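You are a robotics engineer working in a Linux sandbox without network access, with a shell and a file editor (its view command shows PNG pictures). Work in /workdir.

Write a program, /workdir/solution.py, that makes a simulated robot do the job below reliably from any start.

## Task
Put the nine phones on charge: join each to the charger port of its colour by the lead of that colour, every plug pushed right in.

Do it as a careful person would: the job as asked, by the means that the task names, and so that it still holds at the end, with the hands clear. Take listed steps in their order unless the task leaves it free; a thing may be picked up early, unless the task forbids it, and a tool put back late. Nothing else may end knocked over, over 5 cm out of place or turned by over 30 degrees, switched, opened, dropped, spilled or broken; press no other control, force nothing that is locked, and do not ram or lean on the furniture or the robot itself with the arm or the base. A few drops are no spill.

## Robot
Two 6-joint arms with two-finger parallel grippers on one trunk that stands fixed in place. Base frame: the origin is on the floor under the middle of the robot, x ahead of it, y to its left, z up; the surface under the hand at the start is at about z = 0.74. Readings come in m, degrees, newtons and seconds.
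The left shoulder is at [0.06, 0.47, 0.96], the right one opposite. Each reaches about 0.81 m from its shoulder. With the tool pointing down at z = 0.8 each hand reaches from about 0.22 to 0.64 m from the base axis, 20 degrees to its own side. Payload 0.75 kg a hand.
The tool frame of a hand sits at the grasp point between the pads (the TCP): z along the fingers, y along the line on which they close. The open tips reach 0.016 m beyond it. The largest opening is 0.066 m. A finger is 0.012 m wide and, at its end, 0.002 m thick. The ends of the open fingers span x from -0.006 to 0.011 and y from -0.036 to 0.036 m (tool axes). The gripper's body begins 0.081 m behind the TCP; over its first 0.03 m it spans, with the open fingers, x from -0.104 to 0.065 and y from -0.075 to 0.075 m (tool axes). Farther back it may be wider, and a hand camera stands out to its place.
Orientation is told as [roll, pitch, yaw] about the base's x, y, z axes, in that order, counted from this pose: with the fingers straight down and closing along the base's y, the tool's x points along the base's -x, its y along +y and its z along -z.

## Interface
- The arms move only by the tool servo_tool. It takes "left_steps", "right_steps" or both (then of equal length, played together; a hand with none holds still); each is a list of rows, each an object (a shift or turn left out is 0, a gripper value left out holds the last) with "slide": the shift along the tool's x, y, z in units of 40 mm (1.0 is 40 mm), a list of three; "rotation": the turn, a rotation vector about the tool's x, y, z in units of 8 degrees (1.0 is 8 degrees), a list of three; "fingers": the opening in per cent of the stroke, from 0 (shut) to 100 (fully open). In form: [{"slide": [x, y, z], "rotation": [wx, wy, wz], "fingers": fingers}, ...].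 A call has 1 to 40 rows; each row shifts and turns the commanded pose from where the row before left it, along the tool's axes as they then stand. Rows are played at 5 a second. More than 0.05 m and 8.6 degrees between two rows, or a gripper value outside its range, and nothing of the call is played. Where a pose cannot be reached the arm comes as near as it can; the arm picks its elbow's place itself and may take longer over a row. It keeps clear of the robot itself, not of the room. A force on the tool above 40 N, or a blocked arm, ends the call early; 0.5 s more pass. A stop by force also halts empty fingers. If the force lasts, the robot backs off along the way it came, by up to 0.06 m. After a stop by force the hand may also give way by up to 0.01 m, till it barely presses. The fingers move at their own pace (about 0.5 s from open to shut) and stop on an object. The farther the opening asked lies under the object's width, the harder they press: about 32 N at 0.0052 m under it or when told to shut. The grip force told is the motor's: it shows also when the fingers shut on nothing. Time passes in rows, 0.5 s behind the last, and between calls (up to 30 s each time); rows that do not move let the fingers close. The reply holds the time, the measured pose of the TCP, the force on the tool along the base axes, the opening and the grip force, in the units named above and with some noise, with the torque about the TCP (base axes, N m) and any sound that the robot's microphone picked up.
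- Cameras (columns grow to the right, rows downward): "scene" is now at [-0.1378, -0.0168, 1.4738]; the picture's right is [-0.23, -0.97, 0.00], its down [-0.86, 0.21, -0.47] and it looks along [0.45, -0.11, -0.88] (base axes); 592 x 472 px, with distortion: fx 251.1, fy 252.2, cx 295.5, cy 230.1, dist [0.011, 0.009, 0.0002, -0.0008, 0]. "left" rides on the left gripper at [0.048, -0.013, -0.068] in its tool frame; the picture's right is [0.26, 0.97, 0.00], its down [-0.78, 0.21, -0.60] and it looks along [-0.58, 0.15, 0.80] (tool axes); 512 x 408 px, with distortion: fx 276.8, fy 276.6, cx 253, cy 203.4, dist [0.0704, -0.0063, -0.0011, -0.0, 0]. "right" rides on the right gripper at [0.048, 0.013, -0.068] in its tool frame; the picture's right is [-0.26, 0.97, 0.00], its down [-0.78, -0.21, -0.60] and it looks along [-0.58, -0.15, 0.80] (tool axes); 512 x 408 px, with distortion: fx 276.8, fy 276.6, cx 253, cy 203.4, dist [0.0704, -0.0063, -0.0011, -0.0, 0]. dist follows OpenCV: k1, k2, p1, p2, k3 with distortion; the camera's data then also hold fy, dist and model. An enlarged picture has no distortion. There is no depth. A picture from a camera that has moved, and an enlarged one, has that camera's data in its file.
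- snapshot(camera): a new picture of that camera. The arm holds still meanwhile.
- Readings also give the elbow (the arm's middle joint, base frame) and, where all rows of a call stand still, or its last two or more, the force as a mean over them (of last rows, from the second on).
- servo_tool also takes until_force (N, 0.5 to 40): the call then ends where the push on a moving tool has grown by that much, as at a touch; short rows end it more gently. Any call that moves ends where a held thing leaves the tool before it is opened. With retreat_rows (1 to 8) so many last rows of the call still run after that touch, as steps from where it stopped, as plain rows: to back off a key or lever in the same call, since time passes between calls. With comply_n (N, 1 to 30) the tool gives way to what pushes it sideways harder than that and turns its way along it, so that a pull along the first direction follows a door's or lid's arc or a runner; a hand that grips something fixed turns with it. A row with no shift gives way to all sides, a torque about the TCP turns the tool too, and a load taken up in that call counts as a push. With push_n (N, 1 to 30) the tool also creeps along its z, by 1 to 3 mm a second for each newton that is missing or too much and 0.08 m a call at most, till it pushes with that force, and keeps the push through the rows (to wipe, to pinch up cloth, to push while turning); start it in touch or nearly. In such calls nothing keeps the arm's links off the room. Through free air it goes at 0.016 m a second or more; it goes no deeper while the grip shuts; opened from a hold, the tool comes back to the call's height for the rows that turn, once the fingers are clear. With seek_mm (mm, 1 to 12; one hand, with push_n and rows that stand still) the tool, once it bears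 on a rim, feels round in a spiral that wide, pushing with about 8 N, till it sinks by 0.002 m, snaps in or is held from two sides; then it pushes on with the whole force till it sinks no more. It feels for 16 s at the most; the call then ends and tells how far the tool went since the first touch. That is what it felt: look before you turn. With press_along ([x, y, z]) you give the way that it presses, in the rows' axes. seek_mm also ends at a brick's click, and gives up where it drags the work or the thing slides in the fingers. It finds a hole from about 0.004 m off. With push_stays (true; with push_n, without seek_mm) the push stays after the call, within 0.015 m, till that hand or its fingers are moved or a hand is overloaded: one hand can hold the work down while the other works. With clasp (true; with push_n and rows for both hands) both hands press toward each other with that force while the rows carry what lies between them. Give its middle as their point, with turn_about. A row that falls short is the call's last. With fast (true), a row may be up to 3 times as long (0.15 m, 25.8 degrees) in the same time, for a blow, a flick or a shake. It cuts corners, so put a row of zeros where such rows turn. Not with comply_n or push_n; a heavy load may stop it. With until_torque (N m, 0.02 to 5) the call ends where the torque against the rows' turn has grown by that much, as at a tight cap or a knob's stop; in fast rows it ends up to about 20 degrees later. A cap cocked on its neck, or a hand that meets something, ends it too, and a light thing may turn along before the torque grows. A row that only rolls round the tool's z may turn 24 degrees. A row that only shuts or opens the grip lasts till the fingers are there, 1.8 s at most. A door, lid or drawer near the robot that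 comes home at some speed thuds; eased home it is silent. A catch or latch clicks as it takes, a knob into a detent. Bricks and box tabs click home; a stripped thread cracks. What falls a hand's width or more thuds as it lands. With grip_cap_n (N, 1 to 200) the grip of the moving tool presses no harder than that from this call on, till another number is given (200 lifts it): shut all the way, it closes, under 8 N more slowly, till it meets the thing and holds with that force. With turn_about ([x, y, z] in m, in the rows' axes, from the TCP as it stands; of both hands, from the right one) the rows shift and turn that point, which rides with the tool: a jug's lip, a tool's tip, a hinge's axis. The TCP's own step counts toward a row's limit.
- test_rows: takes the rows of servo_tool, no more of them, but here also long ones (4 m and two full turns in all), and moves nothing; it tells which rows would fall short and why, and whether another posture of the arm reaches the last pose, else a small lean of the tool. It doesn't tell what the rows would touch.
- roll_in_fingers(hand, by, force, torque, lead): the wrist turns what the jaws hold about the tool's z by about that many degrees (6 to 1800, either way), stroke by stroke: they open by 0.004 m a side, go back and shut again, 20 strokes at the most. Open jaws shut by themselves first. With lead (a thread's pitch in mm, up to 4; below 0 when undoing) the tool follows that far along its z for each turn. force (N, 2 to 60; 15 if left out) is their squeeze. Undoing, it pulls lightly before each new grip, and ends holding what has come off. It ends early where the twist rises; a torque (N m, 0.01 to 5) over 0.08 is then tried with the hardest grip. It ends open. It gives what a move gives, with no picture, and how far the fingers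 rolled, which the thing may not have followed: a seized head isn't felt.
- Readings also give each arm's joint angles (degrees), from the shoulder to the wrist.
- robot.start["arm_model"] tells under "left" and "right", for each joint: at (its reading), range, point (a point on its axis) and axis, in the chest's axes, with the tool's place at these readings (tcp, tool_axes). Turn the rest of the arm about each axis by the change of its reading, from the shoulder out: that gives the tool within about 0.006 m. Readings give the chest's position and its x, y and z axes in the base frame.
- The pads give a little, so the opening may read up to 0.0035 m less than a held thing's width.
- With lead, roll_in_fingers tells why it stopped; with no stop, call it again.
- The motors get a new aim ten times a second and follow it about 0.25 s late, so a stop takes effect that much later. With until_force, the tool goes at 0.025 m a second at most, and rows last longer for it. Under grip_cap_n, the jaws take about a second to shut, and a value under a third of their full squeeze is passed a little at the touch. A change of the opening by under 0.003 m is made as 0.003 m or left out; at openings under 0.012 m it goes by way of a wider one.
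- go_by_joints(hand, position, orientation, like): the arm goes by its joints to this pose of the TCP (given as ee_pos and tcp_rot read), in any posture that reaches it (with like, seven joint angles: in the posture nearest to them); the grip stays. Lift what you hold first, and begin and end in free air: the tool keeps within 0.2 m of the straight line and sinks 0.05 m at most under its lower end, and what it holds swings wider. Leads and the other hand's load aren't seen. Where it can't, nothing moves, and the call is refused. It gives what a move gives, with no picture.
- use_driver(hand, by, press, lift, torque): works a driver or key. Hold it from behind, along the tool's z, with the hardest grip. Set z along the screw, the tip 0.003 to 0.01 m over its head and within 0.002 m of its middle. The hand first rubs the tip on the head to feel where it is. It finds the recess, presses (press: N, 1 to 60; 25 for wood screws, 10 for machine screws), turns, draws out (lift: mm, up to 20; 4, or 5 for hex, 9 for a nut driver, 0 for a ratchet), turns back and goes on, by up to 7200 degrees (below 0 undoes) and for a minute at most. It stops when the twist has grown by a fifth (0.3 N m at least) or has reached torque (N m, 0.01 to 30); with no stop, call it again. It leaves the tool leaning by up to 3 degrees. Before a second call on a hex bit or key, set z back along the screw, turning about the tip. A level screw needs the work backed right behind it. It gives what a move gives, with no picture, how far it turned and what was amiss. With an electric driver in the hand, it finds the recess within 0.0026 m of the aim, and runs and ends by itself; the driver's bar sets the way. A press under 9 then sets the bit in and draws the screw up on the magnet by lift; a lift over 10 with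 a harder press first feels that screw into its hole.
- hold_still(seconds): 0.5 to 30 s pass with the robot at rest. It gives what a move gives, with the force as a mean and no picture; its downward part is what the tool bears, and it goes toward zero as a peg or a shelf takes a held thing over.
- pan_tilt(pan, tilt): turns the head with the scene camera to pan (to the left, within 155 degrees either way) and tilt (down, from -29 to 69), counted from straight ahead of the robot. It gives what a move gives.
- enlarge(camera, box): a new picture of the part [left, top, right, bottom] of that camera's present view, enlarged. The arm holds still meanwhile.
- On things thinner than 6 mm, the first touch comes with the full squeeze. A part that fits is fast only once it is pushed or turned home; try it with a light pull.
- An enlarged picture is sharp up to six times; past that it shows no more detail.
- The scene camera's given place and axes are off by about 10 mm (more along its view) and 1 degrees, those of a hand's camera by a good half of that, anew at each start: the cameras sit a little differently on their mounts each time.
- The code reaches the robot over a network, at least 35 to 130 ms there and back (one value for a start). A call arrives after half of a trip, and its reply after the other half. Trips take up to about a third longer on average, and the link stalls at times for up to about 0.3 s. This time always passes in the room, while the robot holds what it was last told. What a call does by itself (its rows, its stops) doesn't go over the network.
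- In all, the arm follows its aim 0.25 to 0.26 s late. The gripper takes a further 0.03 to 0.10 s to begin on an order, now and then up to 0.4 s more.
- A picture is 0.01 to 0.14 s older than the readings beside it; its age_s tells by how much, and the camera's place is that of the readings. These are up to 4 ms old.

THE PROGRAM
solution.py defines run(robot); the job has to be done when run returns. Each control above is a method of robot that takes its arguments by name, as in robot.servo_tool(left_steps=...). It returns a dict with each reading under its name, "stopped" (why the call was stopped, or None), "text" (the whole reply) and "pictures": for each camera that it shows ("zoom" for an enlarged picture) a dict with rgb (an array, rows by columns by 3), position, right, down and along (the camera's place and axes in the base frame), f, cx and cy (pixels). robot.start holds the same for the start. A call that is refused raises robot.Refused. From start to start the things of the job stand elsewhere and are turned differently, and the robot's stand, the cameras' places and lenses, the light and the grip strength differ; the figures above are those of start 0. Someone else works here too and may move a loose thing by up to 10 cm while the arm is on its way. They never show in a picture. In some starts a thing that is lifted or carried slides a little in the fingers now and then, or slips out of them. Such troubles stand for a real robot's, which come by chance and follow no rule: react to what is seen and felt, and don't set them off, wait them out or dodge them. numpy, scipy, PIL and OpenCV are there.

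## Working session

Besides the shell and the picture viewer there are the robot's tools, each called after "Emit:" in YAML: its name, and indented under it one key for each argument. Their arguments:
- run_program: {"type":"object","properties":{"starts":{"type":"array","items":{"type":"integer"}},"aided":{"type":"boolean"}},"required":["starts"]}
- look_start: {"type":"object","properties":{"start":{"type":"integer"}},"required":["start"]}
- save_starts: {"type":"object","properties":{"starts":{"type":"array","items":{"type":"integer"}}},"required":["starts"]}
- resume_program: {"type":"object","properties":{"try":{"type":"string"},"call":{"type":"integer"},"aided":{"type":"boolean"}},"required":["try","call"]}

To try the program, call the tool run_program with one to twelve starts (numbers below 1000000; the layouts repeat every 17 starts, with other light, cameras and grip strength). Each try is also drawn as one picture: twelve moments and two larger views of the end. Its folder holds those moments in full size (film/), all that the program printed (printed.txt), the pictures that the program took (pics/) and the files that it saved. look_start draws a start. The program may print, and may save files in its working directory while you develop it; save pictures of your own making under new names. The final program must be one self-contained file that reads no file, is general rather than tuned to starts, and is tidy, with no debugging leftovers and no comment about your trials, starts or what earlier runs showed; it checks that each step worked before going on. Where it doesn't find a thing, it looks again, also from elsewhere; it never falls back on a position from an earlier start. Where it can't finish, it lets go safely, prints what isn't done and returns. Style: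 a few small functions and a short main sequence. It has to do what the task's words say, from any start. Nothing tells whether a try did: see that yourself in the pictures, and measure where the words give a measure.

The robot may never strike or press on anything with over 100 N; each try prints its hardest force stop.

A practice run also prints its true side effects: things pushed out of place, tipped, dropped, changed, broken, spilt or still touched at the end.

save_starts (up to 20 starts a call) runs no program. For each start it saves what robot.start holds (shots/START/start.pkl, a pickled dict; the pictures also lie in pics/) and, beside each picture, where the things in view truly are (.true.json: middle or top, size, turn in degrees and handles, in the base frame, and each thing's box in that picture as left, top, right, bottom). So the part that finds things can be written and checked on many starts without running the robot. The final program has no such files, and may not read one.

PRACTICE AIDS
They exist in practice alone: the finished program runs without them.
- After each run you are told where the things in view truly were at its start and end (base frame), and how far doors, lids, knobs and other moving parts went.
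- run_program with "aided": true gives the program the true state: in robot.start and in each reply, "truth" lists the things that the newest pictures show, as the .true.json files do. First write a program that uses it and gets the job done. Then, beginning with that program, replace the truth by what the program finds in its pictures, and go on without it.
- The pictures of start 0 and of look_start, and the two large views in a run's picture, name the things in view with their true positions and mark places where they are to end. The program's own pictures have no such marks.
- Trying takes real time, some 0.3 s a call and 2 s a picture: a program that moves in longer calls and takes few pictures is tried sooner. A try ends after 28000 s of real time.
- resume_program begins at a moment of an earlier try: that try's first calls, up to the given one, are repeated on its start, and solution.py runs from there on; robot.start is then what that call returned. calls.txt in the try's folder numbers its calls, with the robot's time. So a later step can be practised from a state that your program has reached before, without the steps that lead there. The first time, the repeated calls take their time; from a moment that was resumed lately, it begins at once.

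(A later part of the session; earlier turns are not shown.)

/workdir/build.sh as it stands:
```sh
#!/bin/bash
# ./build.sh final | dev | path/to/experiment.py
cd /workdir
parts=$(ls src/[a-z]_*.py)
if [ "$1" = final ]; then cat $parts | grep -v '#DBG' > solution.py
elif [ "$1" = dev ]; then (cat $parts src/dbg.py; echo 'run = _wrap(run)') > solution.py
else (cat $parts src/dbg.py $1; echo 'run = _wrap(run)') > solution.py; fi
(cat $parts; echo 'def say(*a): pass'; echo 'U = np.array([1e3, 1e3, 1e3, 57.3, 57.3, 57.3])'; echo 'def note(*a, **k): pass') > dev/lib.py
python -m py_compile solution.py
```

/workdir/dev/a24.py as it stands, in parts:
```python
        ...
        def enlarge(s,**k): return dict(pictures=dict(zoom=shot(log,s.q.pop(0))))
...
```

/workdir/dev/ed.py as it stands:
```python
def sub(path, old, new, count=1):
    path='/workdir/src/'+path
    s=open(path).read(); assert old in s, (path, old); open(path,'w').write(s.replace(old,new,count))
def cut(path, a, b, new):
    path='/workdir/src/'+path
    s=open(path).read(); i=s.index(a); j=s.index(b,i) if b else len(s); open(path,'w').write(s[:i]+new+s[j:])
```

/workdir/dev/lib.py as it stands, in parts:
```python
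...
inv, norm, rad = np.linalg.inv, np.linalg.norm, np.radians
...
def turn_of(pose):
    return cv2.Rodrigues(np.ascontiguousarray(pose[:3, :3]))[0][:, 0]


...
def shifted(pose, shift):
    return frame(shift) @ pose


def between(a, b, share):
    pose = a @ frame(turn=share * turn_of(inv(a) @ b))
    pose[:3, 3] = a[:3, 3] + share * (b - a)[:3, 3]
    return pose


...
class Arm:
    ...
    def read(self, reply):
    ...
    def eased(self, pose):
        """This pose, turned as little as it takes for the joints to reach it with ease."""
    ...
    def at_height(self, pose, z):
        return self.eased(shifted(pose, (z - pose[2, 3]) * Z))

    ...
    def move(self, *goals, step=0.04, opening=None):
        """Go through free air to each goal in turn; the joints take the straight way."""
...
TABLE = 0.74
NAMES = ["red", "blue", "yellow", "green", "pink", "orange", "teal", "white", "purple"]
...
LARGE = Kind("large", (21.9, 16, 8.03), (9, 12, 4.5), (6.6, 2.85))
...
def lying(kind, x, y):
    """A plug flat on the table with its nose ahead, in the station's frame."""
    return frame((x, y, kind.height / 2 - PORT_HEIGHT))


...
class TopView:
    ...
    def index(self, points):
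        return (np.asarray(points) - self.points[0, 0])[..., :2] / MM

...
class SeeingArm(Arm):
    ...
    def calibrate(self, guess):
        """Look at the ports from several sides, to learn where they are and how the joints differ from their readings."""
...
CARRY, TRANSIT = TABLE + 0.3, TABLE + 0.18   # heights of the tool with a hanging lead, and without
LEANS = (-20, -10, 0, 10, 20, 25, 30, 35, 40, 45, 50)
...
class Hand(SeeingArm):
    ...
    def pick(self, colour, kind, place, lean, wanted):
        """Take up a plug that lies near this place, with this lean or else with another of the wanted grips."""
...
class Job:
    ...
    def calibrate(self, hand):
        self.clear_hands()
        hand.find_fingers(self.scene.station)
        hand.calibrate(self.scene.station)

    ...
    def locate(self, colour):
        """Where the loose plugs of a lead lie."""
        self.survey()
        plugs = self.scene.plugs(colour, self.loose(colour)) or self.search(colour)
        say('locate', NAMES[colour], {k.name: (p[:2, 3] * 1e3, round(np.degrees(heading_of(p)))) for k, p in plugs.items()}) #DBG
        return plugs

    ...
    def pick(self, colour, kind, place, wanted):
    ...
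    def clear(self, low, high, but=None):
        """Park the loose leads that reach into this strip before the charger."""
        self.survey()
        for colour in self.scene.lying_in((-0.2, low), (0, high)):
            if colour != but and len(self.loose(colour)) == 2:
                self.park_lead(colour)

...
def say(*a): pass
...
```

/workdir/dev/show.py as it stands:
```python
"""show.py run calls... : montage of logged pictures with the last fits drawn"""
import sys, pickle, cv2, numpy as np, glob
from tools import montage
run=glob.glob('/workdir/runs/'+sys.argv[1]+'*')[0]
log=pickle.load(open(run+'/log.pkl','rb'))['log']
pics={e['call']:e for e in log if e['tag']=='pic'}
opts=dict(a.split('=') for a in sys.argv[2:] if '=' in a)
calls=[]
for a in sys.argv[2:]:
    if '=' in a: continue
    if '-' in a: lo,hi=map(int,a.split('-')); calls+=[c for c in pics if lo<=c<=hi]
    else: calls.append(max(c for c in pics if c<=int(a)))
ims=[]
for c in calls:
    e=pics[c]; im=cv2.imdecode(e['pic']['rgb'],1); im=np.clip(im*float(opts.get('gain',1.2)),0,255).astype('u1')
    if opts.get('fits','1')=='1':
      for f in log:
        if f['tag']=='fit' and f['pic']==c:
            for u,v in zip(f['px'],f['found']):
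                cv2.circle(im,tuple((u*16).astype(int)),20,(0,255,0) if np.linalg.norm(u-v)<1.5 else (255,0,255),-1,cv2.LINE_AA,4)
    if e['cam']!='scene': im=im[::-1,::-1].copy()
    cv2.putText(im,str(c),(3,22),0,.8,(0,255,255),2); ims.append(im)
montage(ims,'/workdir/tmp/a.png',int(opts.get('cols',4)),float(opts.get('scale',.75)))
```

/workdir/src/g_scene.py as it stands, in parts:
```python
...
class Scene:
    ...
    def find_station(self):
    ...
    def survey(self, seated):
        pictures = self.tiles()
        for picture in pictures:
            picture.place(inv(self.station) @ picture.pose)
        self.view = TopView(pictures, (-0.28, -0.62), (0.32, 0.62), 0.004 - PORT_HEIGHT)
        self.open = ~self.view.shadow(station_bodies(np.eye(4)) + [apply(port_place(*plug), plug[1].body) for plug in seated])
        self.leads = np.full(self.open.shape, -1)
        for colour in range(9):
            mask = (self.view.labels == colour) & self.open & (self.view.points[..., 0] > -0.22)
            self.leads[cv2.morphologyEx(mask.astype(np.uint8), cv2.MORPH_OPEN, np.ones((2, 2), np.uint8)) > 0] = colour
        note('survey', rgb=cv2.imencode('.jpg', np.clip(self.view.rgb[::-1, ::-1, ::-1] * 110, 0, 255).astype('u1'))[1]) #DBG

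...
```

View /workdir/tmp/a.png

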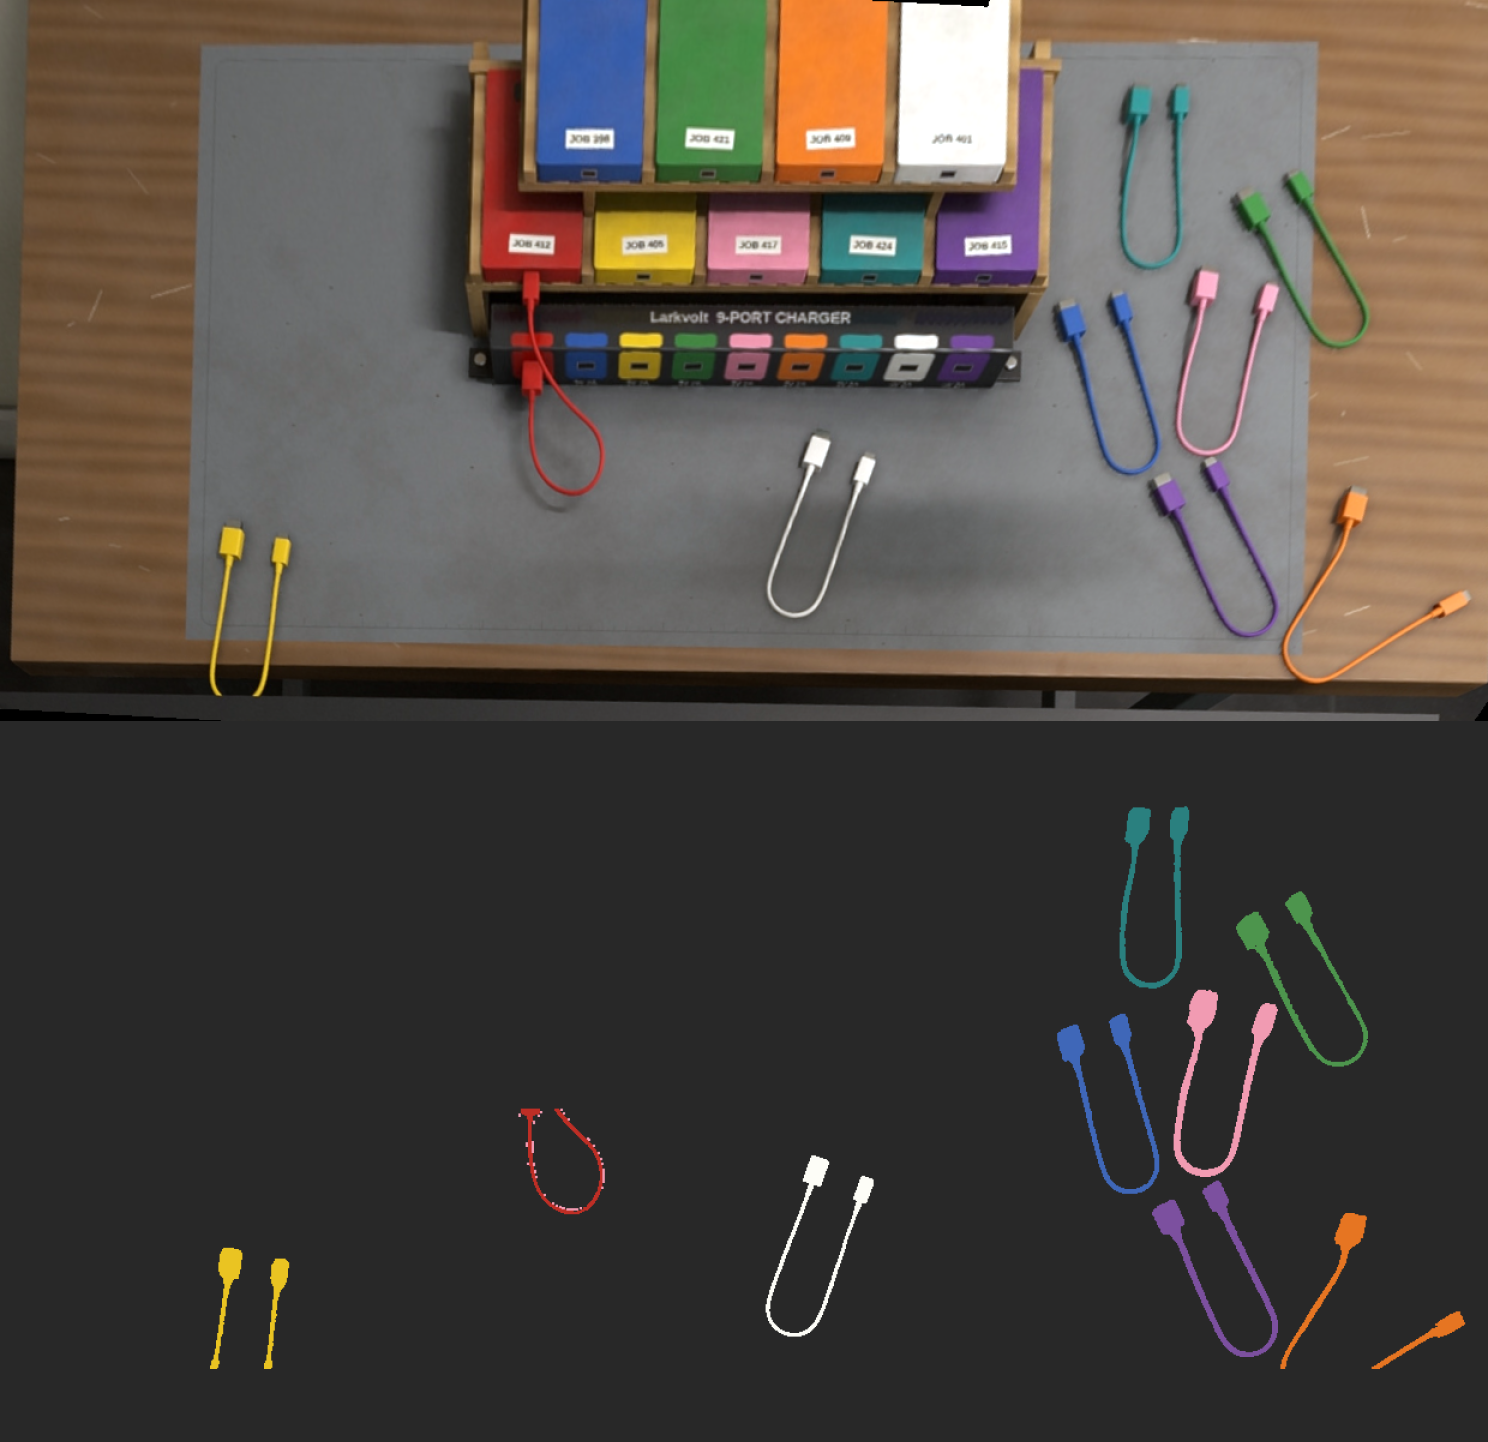

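```bash
cd /workdir/dev; cat > p4.py <<'EOF'
from ed import *
sub('g_scene.py','''            self.leads[cv2.morphologyEx(mask.astype(np.uint8), cv2.MORPH_OPEN, np.ones((2, 2), np.uint8)) > 0] = colour
''','''            mask = cv2.morphologyEx(mask.astype(np.uint8), cv2.MORPH_OPEN, np.ones((2, 2), np.uint8))
            _, parts, stats, _ = cv2.connectedComponentsWithStats(mask)
            self.leads[(parts > 0) & (stats[parts, 4] > 80)] = colour
''')
EOF
python p4.py; cd ..; cat > dev/e16.py <<'EOF'

def tail(robot, h, colour):
    r = robot.enlarge(camera='scene', box=[150, 100, 450, 340])
    t = [x for x in r['truth'] if x['name'] == NAMES[colour] + ' small plug']
    if not t: return 'hidden'
    t = t[0]
    return '%s hd %d tilt %d' % (np.round((np.array(t['centre']) - (h.pose @ h.held)[:3, 3]) * [1e3, 1e3, 0] + [0, 0, (t['centre'][2] - TABLE) * 1e3]), (t['yaw'] + 270) % 360 - 180, t['tilt'])

def run(robot):
    job = Job(robot)
    job.find_station()
    h, other, colour, y = (job.right, job.left, 1, -.015) if job.scene.station[1, 3] > 0.05 else (job.left, job.right, 0, .05)
    job.calibrate(h); other.station = h.station.copy()
    other.table_grips = other.port_grips = lambda *a: {}
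    if h is job.right: y = -.07
    job.clear(y - .13, y + .03, colour)
    plugs = job.locate(colour)
    place = lying(LARGE, -.04, y)
    h = job.pick(colour, LARGE, plugs[LARGE], {(h, 30): 0})
    goal = h.station @ place @ inv(h.held)
    h.move(h.at_height(h.pose, TABLE + 0.12))
    for dwell, dx, dy, mid in ((0, .04, 0, .45), (2, .04, 0, .45), (0, .04, -.03, .45), (1.5, .04, -.03, .45), (1.5, .04, -.05, .45), (1.5, .06, -.04, .45), (1.5, .02, -.04, .45)):
        for side in (.3, -.08):
            top = shifted(goal, (dx, dy, 0.19))
            h.move(h.at_height(h.pose, CARRY), h.at_height(shifted(goal, (0, side * h.sign, 0)), CARRY))
            h.read(robot.hold_still(seconds=1))
            h.move(h.at_height(top, CARRY), *([] if dwell else [h.eased(top)]))
            a = np.degrees(turn_of(h.pose @ h.held))
            if dwell:
                h.read(robot.hold_still(seconds=dwell)); h.move(h.eased(top))
            b, first = np.degrees(turn_of(h.pose @ h.held)), tail(robot, h, colour)
            h.move(*[h.eased(between(top, goal, share)) for share in (mid, 0.9)], step=0.02)
            say('V', dwell, dx, dy, side, a.round(), b.round(), first, '=>', tail(robot, h, colour))
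EOF
./build.sh dev/e16.py
```

```text
(no output)
```

Emit:
run_program:
  starts: [38,63]
  aided: true

```text
start 38: the program ran to its end; ended at 72 s after 59 calls; force stops 0; side effects: ch white lead c is still touched; picture: runs/026_start38/film.png
truly, at the start (base frame, m): red charging lead middle [0.245, 0.325, 0.742]; red large plug middle [0.325, 0.309, 0.744], turned -116.0 degrees; red small plug middle [0.305, 0.272, 0.743], turned -116.0 degrees; blue charging lead middle [0.412, -0.247, 0.742]; blue large plug middle [0.493, -0.258, 0.744], turned -112.0 degrees; blue small plug middle [0.475, -0.296, 0.743], turned -112.0 degrees; yellow charging lead middle [0.368, 0.459, 0.742]; yellow large plug middle [0.445, 0.485, 0.744], turned -86.0 degrees; yellow small plug middle [0.446, 0.443, 0.743], turned -86.0 degrees; green charging lead middle [0.533, -0.423, 0.742]; green large plug middle [0.589, -0.364, 0.744], turned -58.0 degrees; green small plug middle [0.609, -0.401, 0.743], turned -58.0 degrees; pink charging lead middle [0.351, -0.136, 0.742]; pink large plug middle [0.432, -0.126, 0.744], turned -98.0 degrees; pink small plug middle [0.424, -0.167, 0.743], turned -98.0 degrees; orange charging lead middle [0.668, 0.33, 0.742]
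truly, at the end (base frame, m): red charging lead middle [0.245, 0.325, 0.742]; red large plug middle [0.325, 0.309, 0.744], turned -116.0 degrees; red small plug middle [0.305, 0.272, 0.743], turned -116.0 degrees; blue charging lead middle [0.412, -0.247, 0.742]; blue large plug middle [0.493, -0.258, 0.744], turned -112.0 degrees; blue small plug middle [0.475, -0.296, 0.743], turned -112.0 degrees; yellow charging lead middle [0.368, 0.459, 0.742]; yellow large plug middle [0.445, 0.485, 0.744], turned -86.0 degrees; yellow small plug middle [0.446, 0.443, 0.743], turned -86.0 degrees; green charging lead middle [0.533, -0.423, 0.742]; green large plug middle [0.589, -0.364, 0.744], turned -58.0 degrees; green small plug middle [0.609, -0.401, 0.743], turned -58.0 degrees; pink charging lead middle [0.351, -0.136, 0.742]; pink large plug middle [0.432, -0.126, 0.744], turned -98.0 degrees; orange charging lead middle [0.668, 0.33, 0.742]; orange large plug middle [0.746, 0.306, 0.744], turned -122.0 degrees
~~~~~~~~~~^^^^^^^^^^^^^^^^^^^^^
  File "solution.py", line 1334, in relay
    hand = self.pick(colour, kind, plugs[kind], self.spot_grips(x, y))
  File "solution.py", line 1295, in pick
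    hand.pick(colour, kind, place, lean, wanted)
    ~~~~~~~~~^^^^^^^^^^^^^^^^^^^^^^^^^^^^^^^^^^^
  File "solution.py", line 939, in pick
    self.grasp(colour, kind, plug, lean)
    ~~~~~~~~~~^^^^^^^^^^^^^^^^^^^^^^^^^^
  File "solution.py", line 953, in grasp
    raise Trouble("something is in the way beside %s" % plug_name(colour, kind))
<run_path>.Trouble: something is in the way beside the white large plug

start 63: the program ran to its end; ended at 32 s after 31 calls; force stops 0; side effects: none; picture: runs/026_start63/film.png
truly, at the start (base frame, m): red charging lead middle [0.346, 0.242, 0.742]; red large plug middle [0.422, 0.272, 0.744], turned -83.0 degrees; red small plug middle [0.425, 0.23, 0.743], turned -83.0 degrees; blue charging lead middle [0.447, -0.186, 0.742]; blue large plug middle [0.528, -0.179, 0.744], turned -100.0 degrees; blue small plug middle [0.519, -0.22, 0.743], turned -100.0 degrees; yellow charging lead middle [0.341, 0.477, 0.742]; yellow large plug middle [0.409, 0.523, 0.744], turned -71.0 degrees; yellow small plug middle [0.42, 0.482, 0.743], turned -71.0 degrees; green charging lead middle [0.467, -0.322, 0.742]; green large plug middle [0.536, -0.277, 0.744], turned -72.0 degrees; green small plug middle [0.547, -0.318, 0.743], turned -72.0 degrees; pink charging lead middle [0.245, -0.179, 0.741]; pink large plug middle [0.311, -0.131, 0.744], turned -69.0 degrees; pink small plug middle [0.324, -0.171, 0.743], turned -69.0 degrees; orange charging lead middle [0.472, 0.374, 0.742]
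truly, at the end (base frame, m): red charging lead middle [0.346, 0.242, 0.742]; red large plug middle [0.422, 0.272, 0.744], turned -83.0 degrees; red small plug middle [0.425, 0.23, 0.743], turned -83.0 degrees; blue charging lead middle [0.447, -0.186, 0.742]; blue large plug middle [0.528, -0.179, 0.744], turned -100.0 degrees; blue small plug middle [0.519, -0.22, 0.743], turned -100.0 degrees; yellow charging lead middle [0.341, 0.477, 0.742]; yellow large plug middle [0.409, 0.523, 0.744], turned -71.0 degrees; yellow small plug middle [0.42, 0.482, 0.743], turned -71.0 degrees; green charging lead middle [0.467, -0.322, 0.742]; green large plug middle [0.536, -0.277, 0.744], turned -72.0 degrees; green small plug middle [0.547, -0.318, 0.743], turned -72.0 degrees; pink charging lead middle [0.245, -0.179, 0.741]; pink large plug middle [0.311, -0.131, 0.744], turned -69.0 degrees; pink small plug middle [0.324, -0.171, 0.743], turned -69.0 degrees; orange charging lead middle [0.472, 0.374, 0.742]
Traceback (most recent call last):
  File "solution.py", line 1507, in run
    try: main(Spy(robot))
         ~~~~^^^^^^^^^^^^
  File "solution.py", line 1533, in run
    h = job.pick(colour, LARGE, plugs[LARGE], {(h, 30): 0})
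  File "solution.py", line 1292, in pick
    hand, lean = grip = cheapest(common(self.handles(colour, kind, place), wanted))
                        ~~~~~~~~^^^^^^^^^^^^^^^^^^^^^^^^^^^^^^^^^^^^^^^^^^^^^^^^^^^
  File "solution.py", line 852, in cheapest
    raise Trouble("no grip fits")
<run_path>.Trouble: no grip fits
```

```bash
cd /workdir; cut -c1-170 runs/026_start38/log.txt | head -40; cd dev; python show.py 026_start38 40-59 cols=4
```

```text
15    fingers 1.0 [ 1.41  6.87 -0.3 ] [(np.float64(0.88), array([ 1.53,  7.1 , -0.29])), (np.float64(0.87), array([1.18, 7.25, 0.45]))]
18 left view 0 6 6 0.17986695102501446 [-0.05  0.06  0.11  3.67  0.75 -0.84] [472.53  23.63 761.  ] 0.09327631649462534
20 left view 0 6 12 0.148281792355873 [-0.13  0.14  0.41  3.05 -0.22 -0.65] [473.86  21.13 761.  ] -0.14035856273791902
22 left view 25 5 17 0.3244808636912383 [-0.2  -0.08  0.61  3.4  -0.07 -1.  ] [472.72  23.23 761.  ] -0.35527826761323267
24 left view -30 9 22 0.5193342575736872 [-0.31  0.29  0.27  3.1   0.07 -1.11] [473.09  23.35 761.  ] -0.6845563866349456
31 locate white {'large': (array([-51.29, -40.72]), 12), 'small': (array([-45.29, -81.94]), 12)}
31 relay white True 30.8 large [-0.06  0.  ]
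34    fit 1.0 [ 3.52  1.2  -3.04  0.29  0.45  0.14]
34    spot 0.8 [ 2.17  2.04 -3.04]
34   pick left 30 [-49.14 -38.66 -20.02] [ 0.24  0.48 12.83]
36    fit 0.94 [ 0.24  0.25 -0.17  0.04  0.11  0.09]
38    at grip [ 0.78  0.47  0.26 -0.01  0.03  0.25] [0.7, -4.8, 4.9]
50 locate white {'large': (array([-62.11,   2.86]), -6)}
50 relay white True 30.2 large [-0.06  0.  ]
53    fit 0.99 [ 2.54  0.84 -2.79  0.05  2.08  0.98]
53    spot 0.72 [ 2.63  0.7  -2.79]
53   pick left 30 [-59.49   3.59 -19.77] [ 0.15  2.07 -4.34]
55    fit 0.97 [ 0.4   0.45  0.02  0.02  0.06 -0.03]
59    at grip [-4.47 -2.08 -2.82  0.41 -0.5  -0.32] [-0.8, 0.7, 8.1]
59 Traceback (most recent call last):
  File "solution.py", line 1507, in run
    try: main(Spy(robot))
         ~~~~^^^^^^^^^^^^
  File "solution.py", line 1530, in run
    job.clear(y - .13, y + .03, colour)
    ~~~~~~~~~^^^^^^^^^^^^^^^^^^^^^^^^^^
  File "solution.py", line 1356, in clear
    self.park_lead(colour)
    ~~~~~~~~~~~~~~^^^^^^^^
  File "solution.py", line 1349, in park_lead
    self.relay(colour, plugs, True)
    ~~~~~~~~~~^^^^^^^^^^^^^^^^^^^^^
  File "solution.py", line 1334, in relay
    hand = self.pick(colour, kind, plugs[kind], self.spot_grips(x, y))
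  File "solution.py", line 1295, in pick
    hand.pick(colour, kind, place, lean, wanted)
    ~~~~~~~~~^^^^^^^^^^^^^^^^^^^^^^^^^^^^^^^^^^^
  File "solution.py", line 939, in pick
    self.grasp(colour, kind, plug, lean)
    ~~~~~~~~~~^^^^^^^^^^^^^^^^^^^^^^^^^^
```

View /workdir/tmp/a.png

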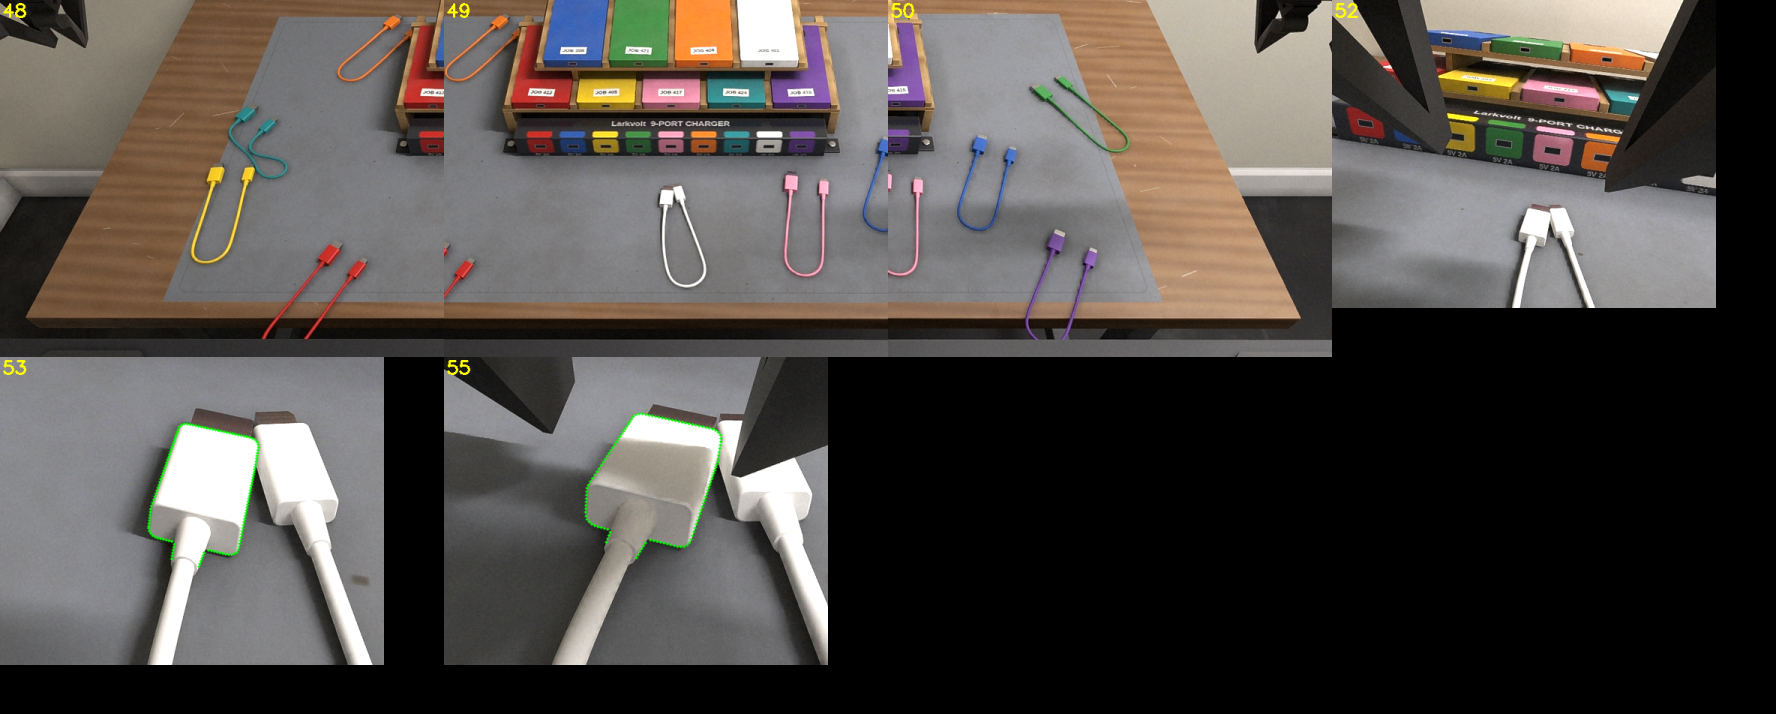

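```bash
cd /workdir; python - <<'EOF'
s=open('dev/e16.py').read()
a=s.index("    h, other, colour, y ="); b=s.index("    goal = h.station")
s=s[:a]+'''    for hand in job.hands: job.calibrate(hand)
    h, colour, y = (job.right, 4, -.07) if job.scene.station[1, 3] > 0.05 else (job.left, 0, .05)
    job.clear(y - .13, y + .03, colour)
    plugs = job.locate(colour)
    place = lying(LARGE, -.04, y)
    h = job.pick(colour, LARGE, plugs[LARGE], {(h, lean): abs(lean - 30) / 10 for lean in LEANS if lean >= 10})
    say('lean', h.lean)
'''+s[b:]
open('dev/e16.py','w').write(s)
EOF
./build.sh dev/e16.py
```

```text
(no output)
```

Emit:
run_program:
  starts: [38,63]
  aided: true

```text
start 38: the program ran to its end; ended at 255 s after 182 calls; force stops 0; side effects: ch red lead a is still touched; ch red lead a does not stay where it was left; picture: runs/027_start38/film.png
truly, at the start (base frame, m): red charging lead middle [0.245, 0.325, 0.742]; red large plug middle [0.325, 0.309, 0.744], turned -116.0 degrees; red small plug middle [0.305, 0.272, 0.743], turned -116.0 degrees; blue charging lead middle [0.412, -0.247, 0.742]; blue large plug middle [0.493, -0.258, 0.744], turned -112.0 degrees; blue small plug middle [0.475, -0.296, 0.743], turned -112.0 degrees; yellow charging lead middle [0.368, 0.459, 0.742]; yellow large plug middle [0.445, 0.485, 0.744], turned -86.0 degrees; yellow small plug middle [0.446, 0.443, 0.743], turned -86.0 degrees; green charging lead middle [0.533, -0.423, 0.742]; green large plug middle [0.589, -0.364, 0.744], turned -58.0 degrees; green small plug middle [0.609, -0.401, 0.743], turned -58.0 degrees; pink charging lead middle [0.351, -0.136, 0.742]; pink large plug middle [0.432, -0.126, 0.744], turned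 -98.0 degrees; pink small plug middle [0.424, -0.167, 0.743], turned -98.0 degrees; orange charging lead middle [0.668, 0.33, 0.742]
truly, at the end (base frame, m): red charging lead middle [0.346, 0.064, 0.75]; red large plug middle [0.43, 0.074, 0.768], turned -90.0 degrees; red small plug middle [0.401, -0.002, 0.746], turned -126.0 degrees; blue charging lead middle [0.412, -0.247, 0.742]; blue large plug middle [0.493, -0.258, 0.744], turned -112.0 degrees; blue small plug middle [0.475, -0.296, 0.743], turned -112.0 degrees; yellow charging lead middle [0.368, 0.459, 0.742]; yellow large plug middle [0.445, 0.485, 0.744], turned -86.0 degrees; yellow small plug middle [0.446, 0.443, 0.743], turned -86.0 degrees; green charging lead middle [0.533, -0.423, 0.742]; green large plug middle [0.589, -0.364, 0.744], turned -58.0 degrees; green small plug middle [0.609, -0.401, 0.743], turned -58.0 degrees; pink charging lead middle [0.351, -0.136, 0.742]; pink large plug middle [0.432, -0.126, 0.744], turned -98.0 degrees; pink small plug middle [0.424, -0.167, 0.743], turned -98.0 degrees; orange charging lead middle [0.668, 0.33, 0.742]

start 63: the program ran to its end; ended at 241 s after 162 calls; force stops 0; side effects: ch pink lead a is still touched; picture: runs/027_start63/film.png
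truly, at the start (base frame, m): red charging lead middle [0.346, 0.242, 0.742]; red large plug middle [0.422, 0.272, 0.744], turned -83.0 degrees; red small plug middle [0.425, 0.23, 0.743], turned -83.0 degrees; blue charging lead middle [0.447, -0.186, 0.742]; blue large plug middle [0.528, -0.179, 0.744], turned -100.0 degrees; blue small plug middle [0.519, -0.22, 0.743], turned -100.0 degrees; yellow charging lead middle [0.341, 0.477, 0.742]; yellow large plug middle [0.409, 0.523, 0.744], turned -71.0 degrees; yellow small plug middle [0.42, 0.482, 0.743], turned -71.0 degrees; green charging lead middle [0.467, -0.322, 0.742]; green large plug middle [0.536, -0.277, 0.744], turned -72.0 degrees; green small plug middle [0.547, -0.318, 0.743], turned -72.0 degrees; pink charging lead middle [0.245, -0.179, 0.741]; pink large plug middle [0.311, -0.131, 0.744], turned -69.0 degrees; pink small plug middle [0.324, -0.171, 0.743], turned -69.0 degrees; orange charging lead middle [0.472, 0.374, 0.742]
truly, at the end (base frame, m): red charging lead middle [0.346, 0.242, 0.742]; red large plug middle [0.422, 0.272, 0.744], turned -83.0 degrees; red small plug middle [0.425, 0.23, 0.743], turned -83.0 degrees; blue charging lead middle [0.447, -0.186, 0.742]; blue large plug middle [0.528, -0.179, 0.744], turned -100.0 degrees; blue small plug middle [0.519, -0.22, 0.743], turned -100.0 degrees; yellow charging lead middle [0.341, 0.477, 0.742]; yellow large plug middle [0.409, 0.523, 0.744], turned -71.0 degrees; yellow small plug middle [0.42, 0.482, 0.743], turned -71.0 degrees; green large plug middle [0.536, -0.277, 0.744], turned -72.0 degrees; green small plug middle [0.547, -0.318, 0.743], turned -72.0 degrees; pink charging lead middle [0.343, -0.001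, 0.749]; pink large plug middle [0.429, 0.005, 0.765], turned -90.0 degrees; pink small plug middle [0.392, -0.072, 0.746], turned -132.0 degrees; orange charging lead middle [0.472, 0.374, 0.742]; orange large plug middle [0.554, 0.385, 0.744], turned -98.0 degrees
```

```bash
cd /workdir; grep -hE " V | lean|real" runs/027_start38/log.txt runs/027_start63/log.txt | cut -c1-170
```

```text
77 lean 10
84 V 0 0.04 0 0.3 [ 1.  1. -1.] [ 1.  1. -1.] [-80. -45.  16.] hd -127 tilt 35 => [-35. -68.   6.] hd -37 tilt 90
90 V 0 0.04 0 -0.08 [ 1.  0. -1.] [ 1.  0. -1.] [-84. -40.  17.] hd -118 tilt 31 => [-35. -65.   6.] hd -35 tilt 90
98 V 2 0.04 0 0.3 [-1. -2. -5.] [ 1.  0. -1.] [-77. -24.  17.] hd -130 tilt 27 => [-23. -50.   6.] hd -23 tilt 90
106 V 2 0.04 0 -0.08 [-1. -2. -5.] [ 1.  0. -1.] [-76. -15.  17.] hd -132 tilt 25 => [-14. -39.   7.] hd -13 tilt 90
112 V 0 0.04 -0.03 0.3 [ 1.  0. -1.] [ 1.  0. -1.] [-105.  -14.   17.] hd -141 tilt 22 => [-63. -78.   6.] hd -54 tilt 90
118 V 0 0.04 -0.03 -0.08 [ 0. -0. -2.] [ 0. -0. -2.] [-84. -22.  17.] hd -144 tilt 26 => [-37. -74.   6.] hd -39 tilt 90
126 V 1.5 0.04 -0.03 0.3 [ -3.  -7. -13.] [ 0.  0. -1.] [-74. -19.  17.] hd -138 tilt 27 => [-26. -66.   6.] hd -31 tilt 90
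134 V 1.5 0.04 -0.03 -0.08 [ -3.  -7. -12.] [-0. -0. -2.] [-75.  -8.  17.] hd -144 tilt 24 => [-22. -60.   6.] hd -28 tilt 90
142 V 1.5 0.04 -0.05 0.3 [ -4. -10. -17.] [-1. -3. -5.] [-72. -27.  16.] hd -147 tilt 36 => [-31. -79.   6.] hd -36 tilt 90
150 V 1.5 0.04 -0.05 -0.08 [ -4. -11. -16.] [-1. -3. -6.] [-76.  -3.  17.] hd -151 tilt 26 => [-26. -66.   6.] hd -31 tilt 90
158 V 1.5 0.06 -0.04 0.3 [ -5. -13. -20.] [-1. -3. -4.] [-71. -17.  16.] hd -142 tilt 34 => [-15. -67.   6.] hd -24 tilt 90
166 V 1.5 0.06 -0.04 -0.08 [ -5. -13. -19.] [-2. -3. -5.] [-72.   3.  17.] hd -152 tilt 27 => [ -7. -51.   6.] hd -17 tilt 90
174 V 1.5 0.02 -0.04 0.3 [ -3.  -7. -13.] [ 1. -0. -1.] [-76.  -7.  17.] hd -142 tilt 26 => [-33. -68.   6.] hd -34 tilt 90
182 V 1.5 0.02 -0.04 -0.08 [ -3.  -7. -13.] [ 0. -0. -1.] [-78.  -5.  17.] hd -145 tilt 24 => [-35. -70.   6.] hd -36 tilt 90
182 real 563 cpu 19
57 lean 30
64 V 0 0.04 0 0.3 [-1.  1.  2.] [-1.  1.  2.] [-84.  -8.  17.] hd -124 tilt 23 => [-11. -23.   7.] hd 11 tilt 90
70 V 0 0.04 0 -0.08 [-0.  0.  2.] [-0.  0.  2.] [-82. -27.  17.] hd -127 tilt 23 => [-18. -53.   6.] hd -15 tilt 90
78 V 2 0.04 0 0.3 [ 1. -3. 15.] [0. 0. 1.] [-68. -42.  17.] hd -119 tilt 28 => [-18. -59.   6.] hd -20 tilt 90
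86 V 2 0.04 0 -0.08 [ 2. -3. 15.] [-0. -0.  2.] [-65. -51.  16.] hd -117 tilt 34 => [-20. -65.   6.] hd -23 tilt 90
92 V 0 0.04 -0.03 0.3 [-1.  1.  2.] [-1.  1.  2.] [-75.  -4.  16.] hd -132 tilt 30 => [-12. -49.   6.] hd -10 tilt 90
98 V 0 0.04 -0.03 -0.08 [-0.  0.  2.] [-0.  0.  2.] [-80. -50.  17.] hd -133 tilt 31 => [-40. -87.   6.] hd -40 tilt 90
106 V 1.5 0.04 -0.03 0.3 [-1.  0.  2.] [-1.  1.  1.] [-75. -44.  17.] hd -127 tilt 32 => [-35. -83.   6.] hd -36 tilt 90
114 V 1.5 0.04 -0.03 -0.08 [-0.  0.  2.] [-1.  0.  2.] [-77. -42.  17.] hd -123 tilt 31 => [-32. -80.   6.] hd -34 tilt 90
122 V 1.5 0.04 -0.05 0.3 [-1.  1.  3.] [-0. -0.  1.] [-75. -37.  17.] hd -128 tilt 30 => [-35. -91.   6.] hd -36 tilt 90
130 V 1.5 0.04 -0.05 -0.08 [0. 0. 2.] [-0.  0.  2.] [-73. -44.  17.] hd -128 tilt 29 => [-33. -91.   6.] hd -35 tilt 90
138 V 1.5 0.06 -0.04 0.3 [-0. -0.  6.] [ 1. -0.  1.] [-73. -42.  17.] hd -125 tilt 29 => [-23. -80.   6.] hd -27 tilt 90
146 V 1.5 0.06 -0.04 -0.08 [ 0. -1.  6.] [ 1. -0.  2.] [-78. -37.  17.] hd -130 tilt 26 => [-19. -76.   6.] hd -24 tilt 90
154 V 1.5 0.02 -0.04 0.3 [-1.  1.  3.] [ 0. -0.  1.] [-81. -32.  17.] hd -133 tilt 25 => [-51. -88.   6.] hd -44 tilt 90
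162 V 1.5 0.02 -0.04 -0.08 [-0.  0.  2.] [ 0. -0.  2.] [-77. -35.  17.] hd -132 tilt 25 => [-46. -86.   6.] hd -42 tilt 90
162 real 531 cpu 12
```

```bash
cd /workdir/dev; python show.py 027_start38 124 126 134 cols=3 scale=1; cp ../tmp/a.png ../tmp/b.png; python show.py 027_start63 104 106 114 cols=3 scale=1; python -c "
import cv2,numpy as np
a=cv2.imread('/workdir/tmp/a.png');b=cv2.imread('/workdir/tmp/b.png');cv2.imwrite('/workdir/tmp/a.png',np.vstack([b,a]))"
```

```text
(no output)
```

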